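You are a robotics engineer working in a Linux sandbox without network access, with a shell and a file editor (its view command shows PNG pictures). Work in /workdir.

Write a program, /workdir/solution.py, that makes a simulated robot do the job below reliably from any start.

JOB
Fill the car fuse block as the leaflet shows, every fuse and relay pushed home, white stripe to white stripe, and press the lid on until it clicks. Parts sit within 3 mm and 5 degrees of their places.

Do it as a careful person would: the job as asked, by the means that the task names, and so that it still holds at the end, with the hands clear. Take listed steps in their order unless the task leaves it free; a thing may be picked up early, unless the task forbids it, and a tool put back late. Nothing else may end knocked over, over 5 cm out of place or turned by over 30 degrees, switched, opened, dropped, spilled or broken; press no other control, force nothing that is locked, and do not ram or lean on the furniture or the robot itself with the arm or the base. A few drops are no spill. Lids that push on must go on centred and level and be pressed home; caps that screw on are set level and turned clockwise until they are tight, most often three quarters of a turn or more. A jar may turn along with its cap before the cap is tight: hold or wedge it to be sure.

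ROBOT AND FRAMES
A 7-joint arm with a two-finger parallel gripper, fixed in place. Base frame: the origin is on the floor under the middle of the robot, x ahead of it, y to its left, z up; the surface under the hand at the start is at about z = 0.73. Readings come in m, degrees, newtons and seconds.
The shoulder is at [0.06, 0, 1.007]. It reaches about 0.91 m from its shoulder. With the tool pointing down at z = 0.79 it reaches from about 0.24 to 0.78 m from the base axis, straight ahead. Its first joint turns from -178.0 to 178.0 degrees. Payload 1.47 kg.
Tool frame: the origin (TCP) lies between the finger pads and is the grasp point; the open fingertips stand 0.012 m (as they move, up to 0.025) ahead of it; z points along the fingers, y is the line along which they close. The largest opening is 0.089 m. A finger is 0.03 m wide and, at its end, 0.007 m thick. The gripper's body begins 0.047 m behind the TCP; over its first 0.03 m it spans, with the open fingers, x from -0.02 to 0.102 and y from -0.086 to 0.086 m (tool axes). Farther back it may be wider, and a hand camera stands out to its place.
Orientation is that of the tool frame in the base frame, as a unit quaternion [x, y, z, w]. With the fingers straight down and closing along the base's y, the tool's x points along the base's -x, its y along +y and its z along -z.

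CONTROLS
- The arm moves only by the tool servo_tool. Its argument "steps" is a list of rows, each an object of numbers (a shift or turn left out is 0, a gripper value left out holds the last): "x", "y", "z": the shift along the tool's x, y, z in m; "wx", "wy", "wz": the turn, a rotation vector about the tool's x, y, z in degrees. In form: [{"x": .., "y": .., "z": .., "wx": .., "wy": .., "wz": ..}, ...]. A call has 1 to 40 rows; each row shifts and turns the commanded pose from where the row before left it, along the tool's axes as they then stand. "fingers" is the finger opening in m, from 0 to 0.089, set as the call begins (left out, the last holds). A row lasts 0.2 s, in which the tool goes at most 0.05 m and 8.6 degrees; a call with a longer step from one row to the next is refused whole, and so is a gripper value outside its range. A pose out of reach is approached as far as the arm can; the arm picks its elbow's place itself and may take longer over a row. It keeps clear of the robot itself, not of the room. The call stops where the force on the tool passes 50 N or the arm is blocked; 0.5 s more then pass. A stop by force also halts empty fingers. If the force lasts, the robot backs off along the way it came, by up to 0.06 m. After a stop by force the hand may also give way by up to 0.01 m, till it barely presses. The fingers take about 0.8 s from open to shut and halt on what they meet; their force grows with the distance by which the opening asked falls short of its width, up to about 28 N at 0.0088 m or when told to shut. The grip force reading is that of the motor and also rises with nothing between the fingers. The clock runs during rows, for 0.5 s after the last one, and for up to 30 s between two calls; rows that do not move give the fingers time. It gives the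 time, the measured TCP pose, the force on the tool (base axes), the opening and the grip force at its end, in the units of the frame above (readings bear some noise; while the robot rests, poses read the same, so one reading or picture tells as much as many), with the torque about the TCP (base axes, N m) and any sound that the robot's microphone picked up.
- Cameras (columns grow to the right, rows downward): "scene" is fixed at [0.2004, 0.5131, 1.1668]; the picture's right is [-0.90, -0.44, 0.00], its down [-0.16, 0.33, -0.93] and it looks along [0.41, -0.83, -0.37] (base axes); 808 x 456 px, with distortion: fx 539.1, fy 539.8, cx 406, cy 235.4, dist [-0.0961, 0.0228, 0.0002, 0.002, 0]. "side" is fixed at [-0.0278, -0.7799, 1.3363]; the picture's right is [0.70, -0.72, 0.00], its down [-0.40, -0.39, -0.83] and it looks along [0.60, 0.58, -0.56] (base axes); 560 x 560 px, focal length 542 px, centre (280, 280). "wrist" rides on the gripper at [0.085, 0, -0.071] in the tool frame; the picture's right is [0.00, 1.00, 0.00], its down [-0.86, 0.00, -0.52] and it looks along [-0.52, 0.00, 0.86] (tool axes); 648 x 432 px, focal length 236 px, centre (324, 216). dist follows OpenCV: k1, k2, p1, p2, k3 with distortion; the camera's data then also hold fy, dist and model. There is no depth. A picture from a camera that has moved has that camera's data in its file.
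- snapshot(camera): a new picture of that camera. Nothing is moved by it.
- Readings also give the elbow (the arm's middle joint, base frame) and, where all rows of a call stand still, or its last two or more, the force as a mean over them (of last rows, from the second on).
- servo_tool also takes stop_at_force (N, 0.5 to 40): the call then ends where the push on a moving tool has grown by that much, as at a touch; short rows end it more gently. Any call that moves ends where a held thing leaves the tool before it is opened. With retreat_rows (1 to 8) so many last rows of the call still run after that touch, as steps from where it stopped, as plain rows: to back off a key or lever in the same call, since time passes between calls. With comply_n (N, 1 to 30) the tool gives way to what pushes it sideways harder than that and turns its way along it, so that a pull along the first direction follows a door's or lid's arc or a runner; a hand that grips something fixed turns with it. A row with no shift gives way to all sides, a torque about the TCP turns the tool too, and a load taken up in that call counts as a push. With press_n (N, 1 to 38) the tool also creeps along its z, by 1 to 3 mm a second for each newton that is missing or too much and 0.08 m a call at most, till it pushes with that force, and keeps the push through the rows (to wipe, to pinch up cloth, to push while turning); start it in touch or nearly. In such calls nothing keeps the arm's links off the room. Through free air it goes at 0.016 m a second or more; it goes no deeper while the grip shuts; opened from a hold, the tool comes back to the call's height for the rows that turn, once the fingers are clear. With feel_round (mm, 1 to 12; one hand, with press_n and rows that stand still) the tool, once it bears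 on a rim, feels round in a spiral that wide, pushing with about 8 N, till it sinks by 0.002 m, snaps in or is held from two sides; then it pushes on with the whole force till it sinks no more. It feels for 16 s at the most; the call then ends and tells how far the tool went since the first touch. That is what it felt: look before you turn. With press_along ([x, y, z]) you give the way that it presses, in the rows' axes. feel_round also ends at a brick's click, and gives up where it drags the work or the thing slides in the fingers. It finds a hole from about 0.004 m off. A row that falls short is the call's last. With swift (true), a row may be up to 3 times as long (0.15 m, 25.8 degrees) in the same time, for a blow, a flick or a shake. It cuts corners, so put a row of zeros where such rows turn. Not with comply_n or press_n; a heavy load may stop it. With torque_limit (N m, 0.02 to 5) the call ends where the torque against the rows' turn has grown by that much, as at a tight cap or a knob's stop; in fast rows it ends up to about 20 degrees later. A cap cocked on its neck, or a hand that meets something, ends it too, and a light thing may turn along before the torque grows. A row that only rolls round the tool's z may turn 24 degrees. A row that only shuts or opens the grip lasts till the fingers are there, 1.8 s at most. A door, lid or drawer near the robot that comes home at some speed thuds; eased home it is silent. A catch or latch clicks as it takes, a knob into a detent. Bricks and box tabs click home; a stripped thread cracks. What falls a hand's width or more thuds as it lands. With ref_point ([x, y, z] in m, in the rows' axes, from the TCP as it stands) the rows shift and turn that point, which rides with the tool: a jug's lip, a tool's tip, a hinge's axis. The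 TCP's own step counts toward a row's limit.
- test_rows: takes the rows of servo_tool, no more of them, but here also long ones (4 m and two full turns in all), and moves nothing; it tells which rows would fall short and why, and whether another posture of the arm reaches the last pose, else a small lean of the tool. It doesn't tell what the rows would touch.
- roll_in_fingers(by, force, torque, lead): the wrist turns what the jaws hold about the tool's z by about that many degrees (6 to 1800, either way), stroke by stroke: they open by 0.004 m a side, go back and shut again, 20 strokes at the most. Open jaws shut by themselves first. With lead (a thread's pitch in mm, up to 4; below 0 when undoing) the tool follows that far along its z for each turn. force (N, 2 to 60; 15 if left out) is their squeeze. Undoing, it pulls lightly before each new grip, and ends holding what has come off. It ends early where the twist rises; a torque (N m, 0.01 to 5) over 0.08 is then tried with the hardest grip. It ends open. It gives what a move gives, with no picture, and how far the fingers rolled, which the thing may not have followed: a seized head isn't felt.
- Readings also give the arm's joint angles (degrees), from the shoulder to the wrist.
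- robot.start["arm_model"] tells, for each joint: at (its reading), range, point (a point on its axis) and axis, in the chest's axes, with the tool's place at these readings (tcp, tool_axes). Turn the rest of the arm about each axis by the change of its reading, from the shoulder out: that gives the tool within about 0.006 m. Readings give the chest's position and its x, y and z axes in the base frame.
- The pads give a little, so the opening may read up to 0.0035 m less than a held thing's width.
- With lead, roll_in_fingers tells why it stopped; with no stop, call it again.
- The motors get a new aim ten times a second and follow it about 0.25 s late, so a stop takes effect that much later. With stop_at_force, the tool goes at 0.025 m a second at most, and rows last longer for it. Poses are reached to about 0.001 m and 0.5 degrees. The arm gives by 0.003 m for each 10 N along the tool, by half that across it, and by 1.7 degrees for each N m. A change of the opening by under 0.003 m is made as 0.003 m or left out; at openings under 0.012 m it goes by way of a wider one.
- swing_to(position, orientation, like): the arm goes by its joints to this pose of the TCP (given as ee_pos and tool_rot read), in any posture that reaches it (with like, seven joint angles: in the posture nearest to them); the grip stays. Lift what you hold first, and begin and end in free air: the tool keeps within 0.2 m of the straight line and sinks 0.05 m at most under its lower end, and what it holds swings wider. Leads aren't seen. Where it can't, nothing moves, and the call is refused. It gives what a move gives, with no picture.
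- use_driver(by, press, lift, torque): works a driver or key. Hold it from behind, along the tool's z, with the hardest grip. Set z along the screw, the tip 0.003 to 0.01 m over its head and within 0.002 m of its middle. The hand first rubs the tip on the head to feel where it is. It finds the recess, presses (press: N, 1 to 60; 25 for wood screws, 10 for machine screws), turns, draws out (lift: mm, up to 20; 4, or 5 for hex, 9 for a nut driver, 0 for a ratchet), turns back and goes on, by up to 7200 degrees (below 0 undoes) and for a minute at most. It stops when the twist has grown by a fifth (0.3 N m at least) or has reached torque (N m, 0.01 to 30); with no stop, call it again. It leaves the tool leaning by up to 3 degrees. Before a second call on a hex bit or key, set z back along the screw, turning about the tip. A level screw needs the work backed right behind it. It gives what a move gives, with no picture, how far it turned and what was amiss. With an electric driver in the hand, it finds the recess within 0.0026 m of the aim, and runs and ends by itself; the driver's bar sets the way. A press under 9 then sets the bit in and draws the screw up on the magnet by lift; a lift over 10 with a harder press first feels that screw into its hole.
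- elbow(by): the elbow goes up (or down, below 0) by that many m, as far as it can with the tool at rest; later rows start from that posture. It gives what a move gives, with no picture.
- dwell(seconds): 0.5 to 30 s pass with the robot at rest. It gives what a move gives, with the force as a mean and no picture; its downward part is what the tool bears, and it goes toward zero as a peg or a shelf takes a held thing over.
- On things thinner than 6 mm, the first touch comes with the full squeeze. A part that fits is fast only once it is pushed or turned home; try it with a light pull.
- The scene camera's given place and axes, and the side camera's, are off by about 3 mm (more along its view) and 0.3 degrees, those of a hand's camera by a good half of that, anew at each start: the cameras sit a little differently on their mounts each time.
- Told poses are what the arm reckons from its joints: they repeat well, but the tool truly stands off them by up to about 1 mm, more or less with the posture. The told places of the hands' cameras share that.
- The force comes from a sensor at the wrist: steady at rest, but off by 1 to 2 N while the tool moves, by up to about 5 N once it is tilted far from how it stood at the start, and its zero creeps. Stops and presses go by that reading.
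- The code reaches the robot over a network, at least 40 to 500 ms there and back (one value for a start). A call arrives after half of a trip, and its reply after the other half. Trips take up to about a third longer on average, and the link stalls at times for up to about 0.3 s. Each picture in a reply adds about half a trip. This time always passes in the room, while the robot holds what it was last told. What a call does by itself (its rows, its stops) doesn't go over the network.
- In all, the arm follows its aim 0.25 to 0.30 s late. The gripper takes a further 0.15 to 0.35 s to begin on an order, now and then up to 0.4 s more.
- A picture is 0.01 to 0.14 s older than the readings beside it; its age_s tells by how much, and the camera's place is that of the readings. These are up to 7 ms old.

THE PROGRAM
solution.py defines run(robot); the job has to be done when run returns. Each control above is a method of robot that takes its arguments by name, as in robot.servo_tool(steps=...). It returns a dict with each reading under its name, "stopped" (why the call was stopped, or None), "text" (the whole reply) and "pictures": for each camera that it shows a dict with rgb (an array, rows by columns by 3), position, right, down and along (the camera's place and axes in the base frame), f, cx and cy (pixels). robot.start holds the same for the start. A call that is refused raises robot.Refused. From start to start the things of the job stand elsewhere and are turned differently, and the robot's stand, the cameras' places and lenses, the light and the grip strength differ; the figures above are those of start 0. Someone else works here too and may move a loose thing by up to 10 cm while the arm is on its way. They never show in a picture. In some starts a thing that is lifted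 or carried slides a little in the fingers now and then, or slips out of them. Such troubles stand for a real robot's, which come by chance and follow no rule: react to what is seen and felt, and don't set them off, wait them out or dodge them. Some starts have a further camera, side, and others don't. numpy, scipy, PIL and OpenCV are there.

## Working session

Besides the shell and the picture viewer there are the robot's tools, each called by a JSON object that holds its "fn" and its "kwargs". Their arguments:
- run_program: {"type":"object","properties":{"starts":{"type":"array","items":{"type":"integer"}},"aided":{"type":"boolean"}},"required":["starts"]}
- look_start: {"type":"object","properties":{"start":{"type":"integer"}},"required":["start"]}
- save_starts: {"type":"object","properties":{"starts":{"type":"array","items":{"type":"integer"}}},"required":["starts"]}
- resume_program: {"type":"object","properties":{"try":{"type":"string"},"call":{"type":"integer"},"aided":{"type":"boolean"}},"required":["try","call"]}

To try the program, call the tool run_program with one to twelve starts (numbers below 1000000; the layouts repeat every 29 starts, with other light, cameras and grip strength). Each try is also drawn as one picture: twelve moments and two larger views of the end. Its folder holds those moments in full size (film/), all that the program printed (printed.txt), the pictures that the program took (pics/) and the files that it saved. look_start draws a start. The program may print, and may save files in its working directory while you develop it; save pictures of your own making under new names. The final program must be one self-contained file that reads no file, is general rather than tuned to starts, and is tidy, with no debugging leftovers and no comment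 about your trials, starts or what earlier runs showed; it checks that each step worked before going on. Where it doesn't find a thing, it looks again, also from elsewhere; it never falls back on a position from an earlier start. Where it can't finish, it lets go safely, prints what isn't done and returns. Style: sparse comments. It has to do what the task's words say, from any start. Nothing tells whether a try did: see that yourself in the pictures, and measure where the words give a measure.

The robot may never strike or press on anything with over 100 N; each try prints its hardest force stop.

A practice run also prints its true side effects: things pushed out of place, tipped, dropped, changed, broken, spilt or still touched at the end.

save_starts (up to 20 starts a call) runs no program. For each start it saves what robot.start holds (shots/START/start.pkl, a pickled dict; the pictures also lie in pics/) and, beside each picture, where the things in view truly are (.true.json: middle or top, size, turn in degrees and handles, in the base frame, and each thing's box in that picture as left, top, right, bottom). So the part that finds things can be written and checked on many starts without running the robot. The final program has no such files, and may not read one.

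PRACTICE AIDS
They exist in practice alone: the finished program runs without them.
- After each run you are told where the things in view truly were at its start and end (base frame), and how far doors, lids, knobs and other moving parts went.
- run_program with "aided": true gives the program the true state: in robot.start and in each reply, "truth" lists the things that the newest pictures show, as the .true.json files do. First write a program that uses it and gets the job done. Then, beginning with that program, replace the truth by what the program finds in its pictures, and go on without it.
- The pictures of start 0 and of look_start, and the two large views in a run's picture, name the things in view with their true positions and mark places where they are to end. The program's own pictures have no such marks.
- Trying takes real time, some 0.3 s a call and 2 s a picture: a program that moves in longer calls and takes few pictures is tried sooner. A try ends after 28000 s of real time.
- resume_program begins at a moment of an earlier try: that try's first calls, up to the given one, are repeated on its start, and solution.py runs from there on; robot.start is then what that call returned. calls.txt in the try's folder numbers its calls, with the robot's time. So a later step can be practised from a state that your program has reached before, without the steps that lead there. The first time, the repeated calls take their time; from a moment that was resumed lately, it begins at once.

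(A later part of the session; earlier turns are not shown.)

```bash
cd /workdir && cat src/f_plan.py src/g_arm.py
```

```text
# ---------------------------------------------------------------- planning

FINGER = [(15, 0, 7.5, 0, 42), (9, 0, 14, 8, 42), (13, 3, 24, 38, 62)]
HAND = np.array([box((-22, 33), 55, (-47, -110)), box(13, 86, (-40, -100)), box((-57, 0), 35, (-85, -123)),
                 box((30, 103), 24, (-66, -80)), box((30, 115), 24, (-80, -104)), box(42, 55, (-110, -165)),
                 box(48, 48, (-165, -330))])
GRIP = np.dtype([("hold", float, (4, 4)), ("width", float), ("opening", float), ("cost", float), ("turn", int)])
SKEWS = [np.eye(3)] + [rot(axis, a) for axis in (X, Z, unit(X + Z), unit(X - Z)) for a in (-24, -12, 12, 24)]


def make_grips(body, axis, turns, step):
    """Grips across one axis of a box, for these attitudes of the tool in the box's frame."""
    ticks = [[body[:, k].mean()] if k == axis else np.arange(body[0, k] + MM / 2, body[1, k], MM) for k in range(3)]
    plane = np.array(list(itertools.product(*ticks)))
    grips = [np.zeros(0, GRIP)]
    for turn in turns:
        p, side = plane @ turn, np.abs(turn[axis]) * (body[1, axis] - body[0, axis]) / 2
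        x, z = (a.reshape(-1, 1) for a in np.meshgrid(p[:, 0].mean() + np.arange(-20, 21, 4) * MM,
                                                      np.arange(p[:, 2].max() + side[2] + 3 * MM, p[:, 2].min(), -step * MM)))
        held = (np.abs(p[:, 0] - x) + side[0] < 0.014) & (p[:, 2] + side[2] < z - MM)
        enough = held.sum(1) >= 12
        x, z, held = x[enough, 0], z[enough, 0], held[enough]
        area = held.sum(1)
        centre = held @ p / area[:, None]
        each = np.zeros(len(area), GRIP)
        each["width"] = 2 * side[1]
        each["opening"] = 2 * (side[1] + np.abs(held * (p[:, 1] - centre[:, 1:2])).max(1)) + 0.006
        each["hold"] = pose(np.c_[x, centre[:, 1], z - fingertip(2 * side[1])] @ turn.T, turn)
        each["cost"] = 12 / area + 8 * np.linalg.norm(centre - p.mean(0), axis=1) + 5 * np.abs(x - centre[:, 0])
        each["turn"] = hash(turn.round(3).tobytes())
        grips.append(each)
    return np.concatenate(grips)


def attitudes(axis, step):
    """The tool's turns round a closing line along this axis."""
    y, z = np.eye(3)[axis], Y if axis == 2 else -Z
    first = np.c_[np.cross(y, z), y, z]
    return np.array([first @ rot(Z, flip) @ rot(Y, a) for flip in (0, 180) for a in range(0, 360, step)])


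GRIPS = {shape: np.concatenate([make_grips(shape.body, axis, attitudes(axis, 10), step) for axis, step in enumerate(steps)])
         for shape, steps in ((FUSE, (1.2, 3)), (RELAY, (3, 3)), (LID, (3, 3)))}


def rough_grips(part, skews=SKEWS, steep=0.72):
    """Grips that may sit askew or end to end: good enough to lay a part elsewhere."""
    body, blades = part.shape.solids
    whole = np.array([blades[0], np.r_[blades[1, :2], body[1, 2]]])
    grips = []
    for axis, skew in itertools.product(range(3), skews):
        turns = attitudes(axis, 15) @ skew
        tools = part.pose[:3, :3] @ turns
        turns = turns[(tools[:, 2, 2] < -steep) & (np.abs(tools[:, 2, 1]) < abs(part.pose[2, axis]) + 0.15)]
        grips.append(make_grips(whole if axis == 2 else body, axis, turns, 1.2 if part.shape is FUSE else 3))
        grips[-1]["cost"] += 2 * np.linalg.norm(rotvec(skew))
    return np.concatenate(grips)


def touches(kin, thing, point):
    """Ways to set the shut fingertips on a point of a thing, given as grips."""
    across = rot(Z, kin.polar(point)[0]) @ Y
    leans = np.repeat([0, 10, 20, 35], 24)
    heading = turn_between(Z, X, thing.pose[:3, np.abs(thing.pose[2, :3]).argmin()])
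    turns = rot(across, -leans) @ rot(Z, heading + np.arange(96) * 15) @ DOWN
    tips = np.c_[-np.tanh(turns[:, 2, :2] * 30) * [0.015, 0.006], np.full(96, fingertip(0))]
    grips = np.zeros(96, GRIP)
    grips["hold"] = inv(thing.pose) @ pose(point, turns) @ pose(-tips)
    grips["cost"], grips["turn"] = leans / 60, np.arange(96)
    return grips


def way_out(tools):
    """The steepest way up that keeps the pads in their planes."""
    return unit(Z - tools[..., 2:3, 1] * tools[..., :3, 1])


Move = namedtuple("Move", "cost part grip target kind")
NO_MOVE = Move(np.inf, None, None, None, None)


def cheapest(moves):
    return min(moves, key=lambda move: move.cost, default=NO_MOVE)


class Planner:
    """Chooses how to take a part and where to put it, by the risk of each way."""

    def __init__(self, kin, ground):
        self.kin, self.ground, self.reach, self.shunned = kin, ground, {}, []

    def reach_cost(self, at, middle, grips):
        turns, first, which = np.unique(grips["turn"], return_index=True, return_inverse=True)
        tools = pose(apply(at, middle), at[:3, :3] @ grips["hold"][first, :3, :3]) @ pose([0, 0, -0.02])
        keys = [np.rint(t[:3] * [30, 30, 30, 300]).astype(int).tobytes() for t in tools]
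        if new := [i for i, key in enumerate(keys) if key not in self.reach]:
            low, high = (self.kin.postures(shifted(tools[new], lift * Z))[1] for lift in (0, 0.09))
            self.reach.update(zip((keys[i] for i in new), np.maximum(low, high)))
        return np.array([self.reach[key] for key in keys])[which]

    def risk(self, part, grips, others, straddle=False):
        """The cost of having the hand at each grip of a part, among these other things."""
        cost = np.full(len(grips), np.inf)
        tools = part.pose @ grips["hold"]
        fingers = np.array(finger_boxes(0, FINGER))
        boxes = np.concatenate([fingers, HAND])
        halves, n = np.diff(boxes, axis=1)[:, 0] / 2, len(fingers)
        centres = np.tile(boxes.mean(1), (len(grips), 1, 1))
        centres[:, :n, 1] += np.sign(centres[:, :n, 1]) * grips["opening"][:, None] / 2
        centres[:, :n, 2] += (fingertip(grips["width"]) - fingertip(0))[:, None]
        up = tools[:, None, 2]
        low = (centres * up[..., :3] - halves * np.abs(up[..., :3])).sum(-1) + up[..., 3] - self.ground.z
        least, scale = np.repeat([[0.4, 1.2], [5, 4]], [n, len(HAND)], 0).T * MM
        keep = np.flatnonzero((low > least + 0.4 * MM).all(1) & (tools[:, 2, 2] < -0.3))
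        if len(keep):
            cost[keep] = self.reach_cost(part.pose, part.shape.middle, grips[keep])
            keep = keep[np.isfinite(cost[keep])]
        if not len(keep):
            return cost
        frames = tools[keep, None] @ pose(centres[keep])
        halves = np.tile(halves, (len(keep), 1))
        near = [t for t in others if np.linalg.norm(t.middle - part.middle) < (0.4 if t.colour == OTHER else 0.2)]
        free = low[keep] + MM
        for lift in (0, 0.015):
            lifted = shifted(frames, lift * way_out(frames)).reshape(-1, 4, 4)
            free = np.minimum(free, clearance(lifted, halves, near, 0.02).reshape(free.shape))
            if straddle:
                free = np.minimum(free, clearance(lifted, halves, [part], 0.02).reshape(free.shape) + MM)
        wall = self.ground.room(apply_all(tools[keep], np.vstack([corners(b) for b in boxes]))).min(1)
        clear = (free > least).all(1) & (wall > 0)
        cost[keep] += np.where(clear, np.exp(((least - free) / scale).max(1).clip(None, 0)), np.inf)
        for failed in self.shunned:
            if np.linalg.norm(apply(failed, 0.02 * Z) - part.middle) < 0.03:
                cost += 0.4 * np.exp(-((tools - failed)[:, :3, :3] ** 2).sum((1, 2)) / 2)
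        return cost

    def best(self, part, grips, costs, targets, others, bound=np.inf):
        """The cheapest move to one of the targets, each of them (cost, pose, kind)."""
        best = NO_MOVE._replace(cost=bound)
        for extra, target, kind in sorted(targets, key=lambda t: t[0]):
            lean = np.arccos(-(target[2, :3] @ grips["hold"][:, :3, 2].T).clip(-1, 1))
            total = costs + extra + (np.where(lean < 0.55, 2.5 * lean, np.inf) if kind == "seat" else 0.1 * lean)
            keep = np.flatnonzero(total < best.cost)
            if len(keep):
                total = total[keep] + self.risk(part.moved(target), grips[keep], others)
                best = cheapest([best, Move(total.min(), part, grips[keep[total.argmin()]], target, kind)])
        return best if best.part else NO_MOVE

    def spots(self, part, others, room):
        """A few bare places on the table, well within reach and clear of other things."""
        points = self.ground.bare[::3]
        radius = self.kin.polar(points)[1]
        free = clearance(pose(points), np.tile([0, 0, 0.1], (len(points), 1)), others, room)
        cost = np.linalg.norm(points - part.middle, axis=1) + 30 * (room - free) + 60 * (radius - 0.56) ** 2
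        cost[free < room - 0.04] = np.inf
        for _ in range(2):
            if np.isfinite(cost).any():
                spot = points[cost.argmin()]
                cost[np.linalg.norm(points - spot, axis=1) < 0.12] = np.inf
                yield spot, self.kin.polar(spot)[0]

    def seats(self, part, sockets):
        turns = (0,) if part.shape is RELAY else (0, 180)
        return [(0, socket @ pose(r=rot(Z, a)), "seat") for socket in sockets for a in turns]

    def stands(self, part, board, seats, others):
        """Places where a part stands upright, so that it can be taken again from above."""
        if part.shape is RELAY:
            return [(1 + 0.1 * i, pose(spot + 0.012 * Z, rot(Z, bearing + a)), "stand")
                    for i, (spot, bearing) in enumerate(self.spots(part, others, 0.08)) for a in range(0, 360, 30)]
        grips = GRIPS[FUSE][GRIPS[FUSE]["hold"][:, 2, 2] < -0.9]
        grips = grips[grips["cost"] < 0.15]
        onward = (np.min([self.risk(part.moved(seat), grips, others) for _, seat, _ in seats], 0)
                  + 2.5 * np.arccos(-grips["hold"][:, 2, 2].clip(-1, 1)))
        places = ([(SLOT_COST, x, y, 0, "slot") for x in SLOTS for y in RAILS]
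                  + [(HOLE_COST, HOLE, y, a, "hole") for y in RAILS for a in (45, -45)])
        targets = []
        for cost, x, y, a, kind in places:
            there = part.moved(board.pose @ pose(np.array([x, y, BOARD_TOP]) * MM, rot(Z, a)))
            if apart(there, [t for t in others if t is not board]) > 0.004:
                cost += (self.risk(there, grips, others) + onward).min()
                targets += [(cost, there.pose @ pose(r=rot(Z, flip)), kind) for flip in (0, 180)]
        return targets

    def rests(self, part, others):
        """Places on the table where a part lies so that it is easy to take."""
        if part.shape is LID:
            return [(1 + 0.1 * i, pose(spot, rot(Z, bearing + a)), "rest")
                    for i, (spot, bearing) in enumerate(self.spots(part, others, 0.17)) for a in range(0, 360, 45)]
        lying = pose(r=rot(Y, -90)) @ pose(r=rot(Z, (90, -90) if part.shape is FUSE else (0, 90, 180, -90)))
        return [(2.5 + 0.1 * i + abs(a) / 300,
                 pose(spot + part.shape.body[1, 1] * Z, rot(Z, bearing + a)) @ side @ pose(-part.shape.middle), "rest")
                for i, (spot, bearing) in enumerate(self.spots(part, others, 0.09))
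                for a in (0, 45, -45, 90, -90, 135, -135, 180) for side in lying]

    def drag(self, part, board, others):
        """The best way to slide a part under the fingertips to where it can be gripped."""
        up = np.abs(part.pose[2, :3]).argmax()
        top = part.middle + part.pose[:3, up] * np.sign(part.pose[2, up]) * np.ptp(part.shape.body[:, up]) / 2
        grips = np.concatenate([touches(self.kin, part, top + side * part.pose[:3, k])
                                for k in range(3) if k != up for side in (0.003, -0.003)])
        costs = grips["cost"] + self.risk(part, grips, others)
        grips, costs = grips[np.isfinite(costs)], costs[np.isfinite(costs)]
        plain = rough_grips(part, SKEWS[:1], 0.85)
        plain = plain[plain["cost"] < 0.7]
        askew = wrap(4 * turn_between(Z, part.pose[:3, (up + 1) % 3], board.pose[:3, 0])) / 4
        tight = min(apart(part.moved(shifted(part.pose, 0.002 * Z)), others), 0) - 0.4 * MM
        targets = []
        for heading, turn, far in itertools.product(range(0, 360, 15), (0, askew), (0.015, 0.03, 0.05)):
            way = [part.moved(nudged(part.pose, s * np.r_[far * rot(Z, heading) @ board.pose[:3, 0], 0, 0, np.radians(turn)]))
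                   for s in (1, 0.5, 0.25, 0.75, 0.1)]
            if (all(apart(t.moved(shifted(t.pose, 0.002 * Z)), others) > tight for t in way)
                    and plausible(way[0], others, self.ground) and self.ground.room(way[0].middle) > 0.03):
                then = np.min(plain["cost"] + self.risk(way[0], plain, others), initial=3)
                targets.append((3.3 + 6 * far + then, way[0].pose, "drag"))
        return self.best(part, grips, costs, targets, others)

    def plan(self, part, seats, board, others, due=True):
        """The next move for a part on its way to one of these seats."""
        seats, grips = self.seats(part, seats), GRIPS[part.shape]
        for _, seat, _ in seats:
            if alike(part.pose, shifted(seat, np.clip((part.pose - seat)[2, 3], 0, 0.009) * Z), 0.0025, 8):
                return Move(0, part, None, seat, "push")
        costs = grips["cost"] + self.risk(part, grips, others)
        grips, costs = grips[np.isfinite(costs)], costs[np.isfinite(costs)]
        move = self.best(part, grips, costs, seats if due else [], others)
        if move.cost > 1.2 and len(grips) and part.shape is not LID:
            move = cheapest([move, self.best(part, grips, costs, self.stands(part, board, seats, others), others, move.cost)])
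        if move.cost > (1 if part.shape is LID else 2.6):
            rests = self.rests(part, others)
            move = cheapest([move, self.best(part, grips, costs, rests, others, move.cost)])
            if move.cost > 3.2 and part.shape is not LID:
                grips = rough_grips(part)
                costs = grips["cost"] + self.risk(part, grips, others, straddle=True)
                move = cheapest([move, self.best(part, grips, costs, rests, others, move.cost)])
        if move.cost > 4.2 and part.shape is not LID:
            move = cheapest([move, self.drag(part, board, others)])
        loose = [t for t in others if t.colour != OTHER]
        covered = min(apart(part.moved(shifted(part.pose, lift * Z)), loose) for lift in (0.005, 0.012)) < -0.002
        return move._replace(cost=move.cost + 1.5 * covered)

    def place(self, load, grip, seats, board, others):
        """The best place for a part as it now sits in the fingers."""
        grips, targets = np.array([grip]), self.seats(load, seats)
        grips["hold"] = inv(load.pose)
        part = load.moved(board.pose)
        if load.shape is not LID:
            targets += self.stands(part, board, targets, others)
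        return self.best(part, grips, np.zeros(1), targets + self.rests(part, others), others)


SLOT_COST, HOLE_COST = 1.1, 1.0


# ---------------------------------------------------------------- moving

TRAVEL_HEIGHT = 0.095
GIVE = 0.0006


class Snag(Exception):
    """A step did not go as planned."""


def rows_of(way):
    steps = [inv(a) @ b for a, b in zip(way, way[1:])]
    return [dict(zip(("x", "y", "z", "wx", "wy", "wz"), np.r_[t[:3, 3], np.degrees(rotvec(t[:3, :3]))].tolist()))
            for t in steps]


class Arm:
    """Moves the robot and keeps track of the pose it was last told to take."""

    def __init__(self, robot):
        self.robot, self.state, self.kin = robot, robot.start, Kinematics(robot.start)
        self.aim = self.tool
        self.ground = self.load = self.lost = None
        self.heard = False

    @property
    def tool(self):
        return pose(self.state["ee_pos"], Rotation.from_quat(self.state["tool_rot"]).as_matrix())

    @property
    def joints(self):
        return np.array(self.state["joint angles"], float)

    @property
    def width(self):
        return self.state["grip_width"]

    @property
    def force(self):
        return np.array(self.state["wrist_force"], float)

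    def note(self, state):
        self.state = state
        self.heard |= bool(re.search("snap|click", str(state.get("heard"))))
        if self.load and (self.width < 0.004 or "left the tool" in str(state["stopped"])):
            self.aim, self.lost, self.load = self.tool, self.load.moved(self.tool @ self.load.pose), None
            raise Snag("the part slipped out")

    def move(self, *legs, still=0, **options):
        """Goes straight through (pose, length of a row) legs; tells whether it got to the end."""
        way = [self.aim]
        for target, step in legs:
            distance, angle = gap(way[-1], target)
            way += list(between(way[-1], target, int(max(distance / step, angle / 8.4)) + 1))
        way += way[-1:] * still
        for i in range(0, len(way) - 1, 40):
            self.note(self.robot.servo_tool(steps=rows_of(way[i:i + 41]), **options))
            if self.state["stopped"]:
                path = np.concatenate([between(a, b, 30) for a, b in zip(way, way[1:])])
                self.aim = path[np.linalg.norm((path - self.tool)[:, :3, 3], axis=1).argmin()]
                if "measured" in self.state["stopped"] or not alike(self.aim, self.tool, 0.005, 3):
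                    self.aim = self.tool
                return False
        self.aim = way[-1]
        return True

    def shift(self, by, step=0.02, **options):
        return self.move((shifted(self.aim, by), step), **options)

    def fingers(self, width):
        self.move(still=1, fingers=float(min(width, 0.089)))

    def bear(self, most, floor):
        """Presses down, giving way sideways, until a click, this force or this height; gives how far the hand sank."""
        top, zero = self.tool[2, 3], self.force
        down = 0.4 * unit((self.kin.shoulder - self.aim[:3, 3]) * [1, 1, 0]) - Z
        for _ in range(14):
            push = self.force - zero
            if self.heard or push[2] > most - 1 or self.tool[2, 3] < floor:
                break
            if not self.shift(GIVE * (np.clip(most - push[2], 3, 7) * down + push * [1, 1, 0]), 0.003):
                break
        self.move((self.tool, 0.008))
        return top - self.tool[2, 3]

    def outline(self):
        points = [corners(b) for b in [*finger_boxes(self.width, FINGER), *HAND]]
        if self.load:
            points.append(apply(self.load.pose, self.load.shape.corners))
        return np.vstack(points)

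    def above(self, tool):
        """The pose over this one where the hand and its load pass over everything on the table."""
        low = apply(tool, self.outline())[:, 2].min() - self.ground.z
        return shifted(tool, max(0.0, TRAVEL_HEIGHT - low) * Z)

    def route(self, target, long_way):
        """Poses round the base to a target, low over the table and clear of tall things."""
        (a, b), radii = self.kin.polar(np.array([self.aim[:3, 3], target[:3, 3]]))
        first, last = rot(Z, -a) @ self.aim[:3, :3], rot(Z, -b) @ target[:3, :3]
        axis = unit(np.cross(first[:, 2], last[:, 2]))
        lean = turn_between(axis, first[:, 2], last[:, 2])
        roll = turn_between(last[:, 2], rot(axis, lean) @ first[:, 0], last[:, 0])
        roll -= long_way * np.copysign(360, roll)
        s = np.linspace(0, 1, 61)
        turns = rot(Z, a + s * (b - a)) @ rot(axis, s * lean) @ first @ rot(Z, s * roll)
        tools = pose(self.kin.place(*np.linspace((a, radii[0], self.aim[2, 3]), (b, radii[1], target[2, 3]), 61).T), turns)
        steps = np.max([gap(*pair) for pair in zip(tools, tools[1:])], 0)
        way = []
        for tool in tools[::int(np.clip(1 / np.max(steps / (0.035, 8) + 1e-9), 2, 60))][1:]:
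            crowding = max(0, 0.02 - self.ground.room(apply(tool, self.outline())).min())
            way.append(self.above(shifted(tool, crowding * unit((self.kin.shoulder - tool[:3, 3]) * [1, 1, 0]))))
        return way + [target]

    def travel(self, target):
        """Goes to the pose over a target, in a posture from which the arm can come down to it."""
        hover, options = self.above(target), {} if self.load else {"fingers": WIDE}
        for long_way in (False, True):
            way = self.route(hover, long_way)
            if "short" not in self.robot.test_rows(steps=rows_of([self.aim, *way, target]))["text"]:
                if (self.move(*((tool, 0.045) for tool in way), still=1, **options) and alike(hover, self.tool, 0.004, 2)
                        and (self.load or abs(self.joints[4]) < 120)):
                    return
                break
        self.swing(hover)
        self.move(still=1, **options)

    def safe(self, way):
        """Whether joint moves through these postures keep the hand high and off tall things."""
        for a, b in zip(way, way[1:]):
            tools = self.kin.forward(np.linspace(a, b, 17))
            path, points = tools[:, :3, 3], apply_all(tools, self.outline())
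            if np.abs(path - np.linspace(path[0], path[-1], 17)).max() > 0.13:
                return False
            if self.ground:
                for room in (points[..., 2].min(1) - self.ground.z - 0.085, self.ground.room(points).min(1)):
                    if room.min() < min(0, room[0] - 0.005, room[-1] - 0.005):
                        return False
        return True

    def detours(self, goal):
        """Postures to pass on the way to a goal, from the plainest way to one with the wrist held straight, high up."""
        now = self.joints
        for lift, stops in ((0, ()), (4, (0.5,)), (10, (0.5,)), (12, (0.2, 0.8))):
            yield [now + s * (goal - now) - lift * np.eye(7)[1] for s in stops]
        ends = [[np.r_[q[0], -25, 0, 120, q[4], bend, q[6]] for q in (now, goal)] for bend in (now[5], 0, goal[5])]
        yield ends[1]
        yield [ends[0][0], *ends[1], ends[2][1]]

    def swing(self, target):
        (goal,), (cost,) = self.kin.postures(target[None], self.joints)
        if not np.isfinite(cost):
            raise Snag("a pose is out of reach")
        for way in self.detours(goal):
            way = [self.joints, *way, goal]
            if self.safe(way):
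                steps = [q for a, b in zip(way, way[1:])
                         for q in np.linspace(a, b, 2 + int(np.abs(b - a).max() / 25) * bool(self.load))[1:]]
                with contextlib.suppress(self.robot.Refused):
                    for q in steps[:-1]:
                        self.swing_joints(self.kin.forward(q), q)
                    return self.swing_joints(target, goal)
        raise Snag("the arm finds no way")

    def swing_joints(self, target, posture):
        self.note(self.robot.swing_to(position=target[:3, 3].tolist(), like=posture.tolist(),
                                      orientation=Rotation.from_matrix(target[:3, :3]).as_quat().tolist()))
        self.aim = target
        if gap(target, self.tool)[0] > 0.006:
            self.aim = self.tool
            raise Snag("the arm was held up")
```

```bash
cd /workdir && cat src/h_bench.py src/i_job.py
```

```text
# ---------------------------------------------------------------- keeping track of the table

TABLE_HEIGHT = 0.73
LEAFLET = [(RELAY_ROW, (GREY, BLACK, BLACK, PURPLE)),
           (FUSE_ROWS[0], (GREEN, RED, YELLOW, ORANGE)),
           (FUSE_ROWS[1], (YELLOW, ORANGE, BLUE, GREEN))]
SHUFFLES = np.array([(0, 0, 0), (4, 0, 0), (-4, 0, 0), (0, 4, 0), (0, -4, 0)]) * MM
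SURE = {FUSE_BLOCK: 0.25, BOARD: 0.25, LID: 0.16}


class Bench:
    """What is where on the table, as the wrist camera last showed it."""

    def __init__(self, arm):
        self.arm, self.kin = arm, arm.kin
        self.large, self.loose, self.seated, self.doubts = {}, [], {}, []
        self.z, self.eye, self.looks, self.closed = TABLE_HEIGHT, None, 0, False

    def socket(self, row, column):
        return self.large[FUSE_BLOCK].pose @ pose(np.array([COLUMNS[column], LEAFLET[row][0], BLOCK_TOP]) * MM)

    def things(self, *but):
        for place, part in self.seated.items():
            part.pose = self.socket(*place)
        return [t for t in [*self.large.values(), *self.seated.values(), *self.loose] if t not in but]

    def missing(self):
        wanted = Counter(colour for _, colours in LEAFLET for colour in colours)
        return list((wanted - Counter(t.colour for t in self.things())).elements())

    def due(self):
        """The empty sockets of the row that is next on the leaflet."""
        empty = [place for place in np.ndindex(len(LEAFLET), len(COLUMNS)) if place not in self.seated]
        return [place for place in empty if place[0] == empty[0][0]]

    def seats(self, part):
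        """Where a part or the lid may go now."""
        if part.shape is LID:
            return [] if self.due() else [shifted(self.large[FUSE_BLOCK].pose, LEDGE * MM * Z)]
        return [self.socket(row, column) for row, column in self.due() if LEAFLET[row][1][column] == part.colour]

    def add(self, part):
        if part.shape is LID:
            self.large[LID] = part
        else:
            self.loose.append(part)

    def remove(self, part):
        if part.shape is LID:
            del self.large[LID]
        else:
            self.loose.remove(part)

    def mislay(self, part):
        """Notes a part that has come down somewhere under this pose."""
        self.doubts.append(part.middle)
        if part.shape is LID:
            self.add(part.moved(pose(np.r_[part.middle[:2], self.z], rot(Z, turn_between(Z, X, part.pose[:3, 0])))))

    def mark_seated(self, part, seat):
        if part.shape is LID:
            part.pose, self.closed = seat, True
        else:
            self.remove(part)
            self.seated[min(self.due(), key=lambda place: gap(self.socket(*place), seat)[0])] = part

    def picture(self):
        return self.arm.robot.snapshot(camera="wrist")["pictures"]["wrist"]

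    def look(self):
        return self.eye.develop(self.picture(), self.arm.width)

    def tool_of(self, view):
        return view.camera @ inv(self.eye.mount)

    def face(self, point, side, offset, height, lean):
        """Brings the camera over a point, offset to one side of it as far as the arm reaches."""
        bearing, radius = self.kin.polar(point)
        outward, turn = rot(Z, bearing) @ X, rot(Z, bearing + side + 180) @ DOWN @ rot(Y, lean)
        camera = np.r_[point[:2], self.z + height] + offset * rot(Z, side) @ outward
        backs = np.arange(0, 0.3, 0.02) * (1 if radius > 0.45 else -1)
        tools = pose(camera - backs[:, None] * outward, rot(np.cross(outward, Z), backs * 150) @ turn)
        tools = tools @ pose(-MOUNT[:3, 3])
        good = self.kin.postures(tools)[1] < 0.4
        if self.arm.ground:
            good &= self.arm.ground.room(apply_all(tools, self.arm.outline())).min(1) > 0
        for name, other in self.arm.robot.start["pictures"].items():
            if name != "wrist":
                good &= np.linalg.norm(tools[:, :2, 3] - other["position"][:2], axis=1) > 0.22
        with contextlib.suppress(Snag):
            if good.any():
                (self.arm.travel if self.arm.ground else self.arm.swing)(tools[good][0])
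                return True
        return False

    def look_round(self, point, sides=None, offset=0.09, height=0.18):
        self.looks += 1
        if sides is None:
            sides = np.array([-115, 0, 115]) + (0, 30, -30)[self.looks % 3]
        sides = sorted(sides, reverse=bool(self.arm.joints[6] < 0))
        return [self.look() for side in sides if self.face(point, side, offset, height, 10)]

    def overview(self, bearing):
        return [self.picture()] if self.face(self.kin.place(bearing, 0.53, 0), 0, 0, 0.42, 31) else []

    def survey(self):
        """Finds the block, the board, the lid, the bare table and the parts."""
        scene = self.arm.robot.start["pictures"]["scene"]
        at, along = np.array(scene["position"]), np.array(scene["along"])
        bearing = self.kin.polar(at + along * (self.z - at[2]) / along[2])[0]
        pictures = [p for turn in (-25, 0, 25) for p in self.overview(bearing + turn)]
        self.eye = Eye(pictures or [self.picture()])
        for turn in (0, -55, 55, -85, 85, -115, 115):
            pictures += self.overview(bearing + turn) if turn else []
            views = [self.eye.develop(p, WIDE) for p in pictures]
            for shape in SURE.keys() - self.large.keys():
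                thing, score = find_large(views, shape, self.kin.place(bearing + turn, 0.6, 0), 0.6, self.z)
                if score > SURE[shape]:
                    self.large[shape] = thing
            if len(self.large) == len(SURE):
                break
        else:
            raise Snag("the block, the board and the lid were not all found")
        lid, block, board = (self.large[shape] for shape in (LID, FUSE_BLOCK, BOARD))
        views += self.locate(lid) + self.locate(block)
        self.arm.ground = Ground(self.kin, views, self.things(), self.z)
        ring = self.look_round(board.middle, range(-150, 151, 60), 0.13, 0.19)
        board.pose = fit(ring, BOARD.edges, board.pose[None], (5, 3, 2, 1.5, 1.5), LEVEL)[0][0]
        self.z = board.pose[2, 3]
        self.arm.ground = Ground(self.kin, views + ring, self.things(), self.z)
        self.loose = find_parts(ring, self.missing(), self.things(), board.middle, 0.25, self.arm.ground)

    def locate(self, thing):
        """Finds the block, board or lid anew round where it was."""
        for height in (0.25, 0.36):
            views = self.look_round(thing.middle, (-50, 50), -0.03, height)
            if views:
                found, score = find_large(views, thing.shape, thing.middle, height - 0.1, self.z)
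                if score > 0.8 * SURE[thing.shape]:
                    thing.pose = found.pose
                    return views
        raise Snag("the block, board or lid is not to be seen")

    def recount(self, point, radius=0.06):
        """Finds the parts round a point anew, and any that are missing nearby."""
        self.doubts = [p for p in self.doubts if np.linalg.norm((p - point)[:2]) > 0.8 * radius]
        if views := self.look_round(point):
            self.track(views)
            before = [part for part in self.loose if np.linalg.norm((part.middle - point)[:2]) < radius]
            self.loose = [part for part in self.loose if part not in before]
            for part in find_parts(views, self.missing(), self.things(), point, 0.17, self.arm.ground):
                part.trusted = any(np.linalg.norm(part.middle - t.middle) < 0.002 for t in before)
                self.loose.append(part)

    def search(self, colour):
        """Seeks a missing part: where pictures from high up show its colour, then all over the table."""
        middle = (self.large[FUSE_BLOCK].middle + self.large[BOARD].middle) / 2
        views = [self.eye.develop(picture, self.arm.width).behind(self.things())
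                 for turn in (-40, -13, 13, 40) for picture in self.overview(self.kin.polar(middle)[0] + turn)]
        grid = lattice(middle, 0.6, 0.005, self.z + np.array([0.005, 0.015, 0.03, 0.045]))
        votes = vote(views, colour, grid, 1) * (self.arm.ground.room(grid) > 0) * (self.kin.polar(grid)[1] < 0.88)
        votes = ndimage.gaussian_filter(votes.max(0), 1.5)
        votes -= ndimage.gaussian_filter(votes, 6)
        bare = self.arm.ground.bare
        hints = grid[0].reshape(-1, 3)[np.argsort(-votes, None)[:min(200, (votes > 0.15).sum())]]
        sweep = bare[np.argsort(np.linalg.norm(bare - middle, axis=1))]
        for points, spacing, most in ((hints, 0.08, 4), ([self.large[BOARD].middle, *sweep], 0.2, 10)):
            seen = []
            for point in points:
                if colour in self.missing() and len(seen) < most and all(np.linalg.norm(point - p) > spacing for p in seen):
                    seen.append(point)
                    self.recount(point)
        return colour not in self.missing()

    def track(self, views):
        """Follows the block, the board and the lid in new pictures; tells whether they are where they were."""
        unmoved = True
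        for thing in list(self.large.values()):
            clear = [view.behind(self.things(thing)) for view in views
                     if np.linalg.norm(view.camera[:3, 3] - thing.middle) < 0.36]
            if not clear or seen_part(clear, thing.shape, thing.pose[None])[0] < 0.25:
                continue
            before, riders = thing.pose, [part for part in self.loose if self.arm.ground.over(part) > 0.006
                                          and apart(part, [thing]) < 0.004]
            poses, score = fit(clear, thing.shape.edges, before @ pose(SHUFFLES), (4, 3, 2, 1.5, 1.5), FLAT)
            blur = 0.013 * min(np.linalg.norm(view.camera[:3, 3] - thing.middle) for view in clear)
            if score.max() < 0.85 * SURE[thing.shape]:
                self.locate(thing)
                unmoved = False
            elif not alike(before, poses[score.argmax()], blur, 2):
                thing.pose = poses[score.argmax()]
            for part in riders:
                part.pose = thing.pose @ inv(before) @ part.pose
            if gap(before, thing.pose)[0] > 0.01:
                self.doubts += [part.middle for part in self.loose if apart(part, [thing, thing.moved(before)]) < 0.01]
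        return unmoved

    def sight(self, view, part):
        """A part's pose, trimmed to a new picture; None if it is not there."""
        cuts = close_ups([view], part.middle, part.colour, self.things(part))
        if not cuts or compare(cuts, part)[2] < 250:
            return part.pose
        trimmed = part.moved(fit(cuts, part.shape.edges, part.pose[None], (3, 2, 1.5, 1.5), FLAT, hold=1)[0][0])
        near = alike(part.pose, trimmed.pose, 0.003, 7)
        return trimmed.pose if near and edge_score(cuts, trimmed) + 0.3 * compare(cuts, trimmed)[1] > 0.55 else None

    def audit(self, view, point):
        """Notes the parts that a picture misses; tells whether all is as expected round a point."""
        unmoved = self.track([view])
        for part in self.loose:
            if not part.trusted and self.sight(view, part) is None:
                near = np.linalg.norm(part.middle - point) < 0.05
                if near or compare(close_ups([view], part.middle, part.colour, self.things(part)), part)[1] < 0.3:
                    self.doubts.append(part.middle)
                    unmoved &= not near
        return unmoved


# ---------------------------------------------------------------- the job

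TOUCH, EASY_PUSH, HELD_PUSH, FIRM_PUSH = 3, 4, 20, 44
MOST_MOVES = 150


class Job:
    def __init__(self, robot):
        self.arm = Arm(robot)
        self.bench = Bench(self.arm)
        self.planner = self.grip = None
        self.closed = False

    def lower(self, tool, beyond=0.0, **options):
        """Comes down to a pose, ready to stop at a touch; gives how far above it the hand ended."""
        out = way_out(tool)
        legs = [(shifted(tool, lift * out), step) for lift, step in ((0.025, 0.02), (0.005, 0.005), (-beyond, 0.002))]
        self.arm.move(*[leg for leg in legs[:2] if leg[0][2, 3] < self.arm.aim[2, 3]], legs[2],
                      stop_at_force=TOUCH, **options)
        return (self.arm.aim - tool)[:3, 3] @ out

    def withdraw(self):
        out = shifted(self.arm.aim, 0.02 * way_out(self.arm.aim))
        self.arm.move((out, 0.007), (self.arm.above(out), 0.025))

    def fail(self, why):
        self.planner.shunned.append(self.arm.aim)
        self.bench.doubts.append(apply(self.arm.aim, 0.02 * Z))
        raise Snag(why)

    def approach(self, part, grip):
        """Hovers over a part, makes sure of it and its neighbours, and gives the hand's pose for the grip."""
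        bench = self.bench
        self.arm.travel(part.pose @ grip["hold"])
        view = bench.look()
        if not bench.audit(view, part.middle):
            raise Snag("things have moved")
        if part.shape is not LID and (seen := bench.sight(view, part)) is not None:
            part.pose = striped([view], part.moved(seen))
            if not alike(seen, part.pose, 0.001, 1):
                raise Snag("the stripe is on another side")
        for each in bench.loose:
            each.trusted = False
        return part.pose @ grip["hold"]

    def drag(self, move):
        arm, part = self.arm, move.part
        way = move.target @ inv(part.pose)
        tool = self.approach(part, move.grip)
        if abs(self.lower(tool, 0.006, fingers=0.0)) > 0.005:
            self.fail("the fingertips missed the part")
        arm.shift(-MM * Z)
        arm.move((way @ arm.aim, 0.003), stop_at_force=4)
        self.planner.shunned.append(tool)
        self.bench.doubts.append(apply(way, part.middle))
        self.withdraw()

    def take(self, part, grip):
        arm, bench = self.arm, self.bench
        tool = self.approach(part, grip)
        pads = np.vstack([corners(b) for b in finger_boxes(grip["width"], FINGER[:1])])
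        spare = apply(tool, pads)[:, 2].min() - part.middle[2] + 0.004
        feel = part.shape is FUSE and abs(part.pose[2, 1]) > 0.99 and spare < 0.003
        short = self.lower(tool, spare + 0.003 if feel else 0, fingers=float(grip["opening"]))
        if short > 0.003:
            self.fail("the fingers met something on the way down")
        if feel and arm.state["stopped"]:
            part.pose = shifted(part.pose, np.clip(short + spare, -0.0015, 0.0015) * Z)
        if feel or arm.state["stopped"]:
            arm.shift(max(spare if feel else 0, 0.0006) * Z, 0.002)
        arm.fingers(0)
        if abs(arm.width - grip["width"]) > 0.005 + 0.5 * (grip["opening"] - grip["width"] - 0.006):
            arm.fingers(grip["opening"])
            self.fail("the fingers did not close on the part")
        arm.load, self.grip = part.moved(inv(arm.aim) @ part.pose), grip
        bench.doubts += [t.middle for t in bench.loose if t is not part and apart(t, [part]) < 0.0015]
        bench.remove(part)
        up = shifted(arm.aim, 0.018 * Z)
        arm.move((up, 0.005), (arm.above(up), 0.02))

    def gauge(self):
        """Takes a picture, measures how the load sits in the fingers, and gives the picture with the load in it."""
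        load, view = self.arm.load, self.bench.look()
        tool = self.bench.tool_of(view)
        held = in_hand(view, tool, load)
        load.pose = inv(tool) @ held.pose
        return view.behind([held])

    def carry(self, move):
        """Brings the load over its place and gives the move as it then stands."""
        arm, bench = self.arm, self.bench
        for _ in range(4):
            base = self.base_of(move)
            before, hold = base.pose, arm.load.pose
            arm.travel(move.target @ inv(hold))
            if bench.audit(self.gauge(), move.target[:3, 3]) and alike(hold, arm.load.pose, 0.004, 7):
                return move if move.kind in ("rest", "stand") else move._replace(target=base.pose @ inv(before) @ move.target)
            move = self.planner.place(arm.load, self.grip, bench.seats(arm.load), bench.large[BOARD], bench.things())
            if not move.part:
                break
        raise Snag("there is no way to put the part in place")

    def base_of(self, move):
        return self.bench.large[FUSE_BLOCK if move.kind == "seat" else BOARD]

    def enter(self, move):
        """Feels the blades, or the lid's rim, into their place."""
        arm, base = self.arm, self.base_of(move)
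        place = inv(base.pose) @ move.target
        depth = (BLOCK_TOP - LEDGE) * MM if arm.load.shape is LID else 0.012
        if self.lower(shifted(move.target @ inv(arm.load.pose), (depth + 0.008) * Z), still=1) > 0.004:
            self.fail("something is in the way")
        view = self.gauge()
        clear = [view.behind(self.bench.things(base))]
        seen = fit(clear, base.shape.edges, base.pose[None], (3, 2, 1.5, 1.5), LEVEL, hold=10)[0][0]
        home = arm.aim @ inv(self.bench.tool_of(view)) @ seen @ place @ inv(arm.load.pose)
        arm.move((shifted(home, (depth + 0.005) * Z), 0.004))
        short, seating = self.lower(home, 0.002), move.kind == "seat"
        if seating:
            short -= arm.bear(HELD_PUSH, home[2, 3] - 0.002)
        if short > depth - 0.004 and not arm.heard:
            arm.move(still=2, press_n=HELD_PUSH if seating else EASY_PUSH, feel_round=5,
                     press_along=(-arm.aim[2, :3]).tolist())
            if "sank" not in str(arm.state["stopped"]) and not arm.heard:
                self.fail("the part does not go in")

    def release(self):
        arm = self.arm
        put, arm.load = arm.load.moved(arm.aim @ arm.load.pose), None
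        arm.fingers(max(self.grip["opening"], arm.width + 0.006))
        self.withdraw()
        return put

    def push_home(self, part, seat):
        """Presses on a part, or on the lid's handle, with the shut fingertips; tells whether it is home."""
        arm, home = self.arm, part.moved(seat)
        grips = touches(arm.kin, home, apply(seat, part.shape.body[1, 2] * Z))
        costs = 3 * grips["cost"] + self.planner.risk(home, grips, self.bench.things(part))
        tool = seat @ grips["hold"][np.argmin(costs + [gap(arm.aim, seat @ hold)[1] / 3000 for hold in grips["hold"]])]
        arm.travel(tool)
        if self.lower(tool, 0.004, fingers=0.0) > 0.015:
            self.fail("something is in the way")
        arm.bear(FIRM_PUSH, tool[2, 3] - 0.006)
        self.withdraw()
        return arm.heard

    def perform(self, move):
        arm, bench = self.arm, self.bench
        arm.heard = False
        if move.kind == "drag":
            return self.drag(move)
        put = move.part
        if move.kind != "push":
            self.take(move.part, move.grip)
            move = self.carry(move)
            arm.heard = False
            if move.kind not in ("rest", "stand"):
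                self.enter(move)
            elif self.lower(move.target @ inv(arm.load.pose), 0.008) > 0.01:
                self.fail("something is in the way")
            put = self.release()
            if move.kind != "seat":
                return bench.add(put.moved(move.target))
            bench.add(put)
        if not arm.heard and not self.push_home(put, move.target):
            self.fail("the part does not click home")
        bench.mark_seated(put, move.target)

    def choose(self):
        """The best move for a part that is due, or else for one that is in its way."""
        bench, board = self.bench, self.bench.large[BOARD]
        due = sorted((t for t in [*bench.loose, bench.large[LID]] if bench.seats(t)), key=lambda t: -t.pose[2, 2])
        best = NO_MOVE
        for part in due:
            best = cheapest([best, self.planner.plan(part, bench.seats(part), board, bench.things(part))])
            if best.cost < 2:
                break
        return best

    def recover(self):
        """Gets the hand empty and up again."""
        arm, bench = self.arm, self.bench
        with contextlib.suppress(Snag):
            self.withdraw()
            if arm.load:
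                self.lay_down()
        if arm.lost:
            bench.mislay(arm.lost)
            arm.lost = None
            self.withdraw()

    def lay_down(self):
        arm = self.arm
        held = arm.load.moved(arm.aim @ arm.load.pose)
        for spot, bearing in self.planner.spots(held, self.bench.things(), 0.17 if held.shape is LID else 0.09):
            put = held.moved(pose(spot, rot(Z, bearing - arm.kin.polar(held.middle)[0]) @ held.pose[:3, :3]))
            with contextlib.suppress(Snag):
                arm.travel(shifted(put.pose, -arm.ground.over(put) * Z) @ inv(held.pose) @ arm.aim)
                break
        if arm.load:
            self.lower(shifted(arm.aim, -arm.ground.over(held.moved(arm.aim @ arm.load.pose)) * Z), 0.008)
            self.bench.mislay(self.release())

    def run(self):
        bench = self.bench
        bench.survey()
        self.planner = Planner(self.arm.kin, self.arm.ground)
        for _ in range(MOST_MOVES):
            try:
                while bench.doubts:
                    bench.recount(bench.doubts[-1])
                wanted = {LEAFLET[row][1][column] for row, column in bench.due()}
                if not all(bench.search(colour) for colour in wanted & set(bench.missing())):
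                    return
                if not wanted:
                    bench.locate(bench.large[LID])
                move = self.choose()
                if not move.part:
                    return
                self.perform(move)
                if bench.closed:
                    return
            except Snag:
                self.recover()


def run(robot):
    job = Job(robot)
    try:
        job.run()
    except Snag as snag:
        print(f"Not done: {snag}.")
    print("closed", job.bench.closed, len(job.bench.seated))
```

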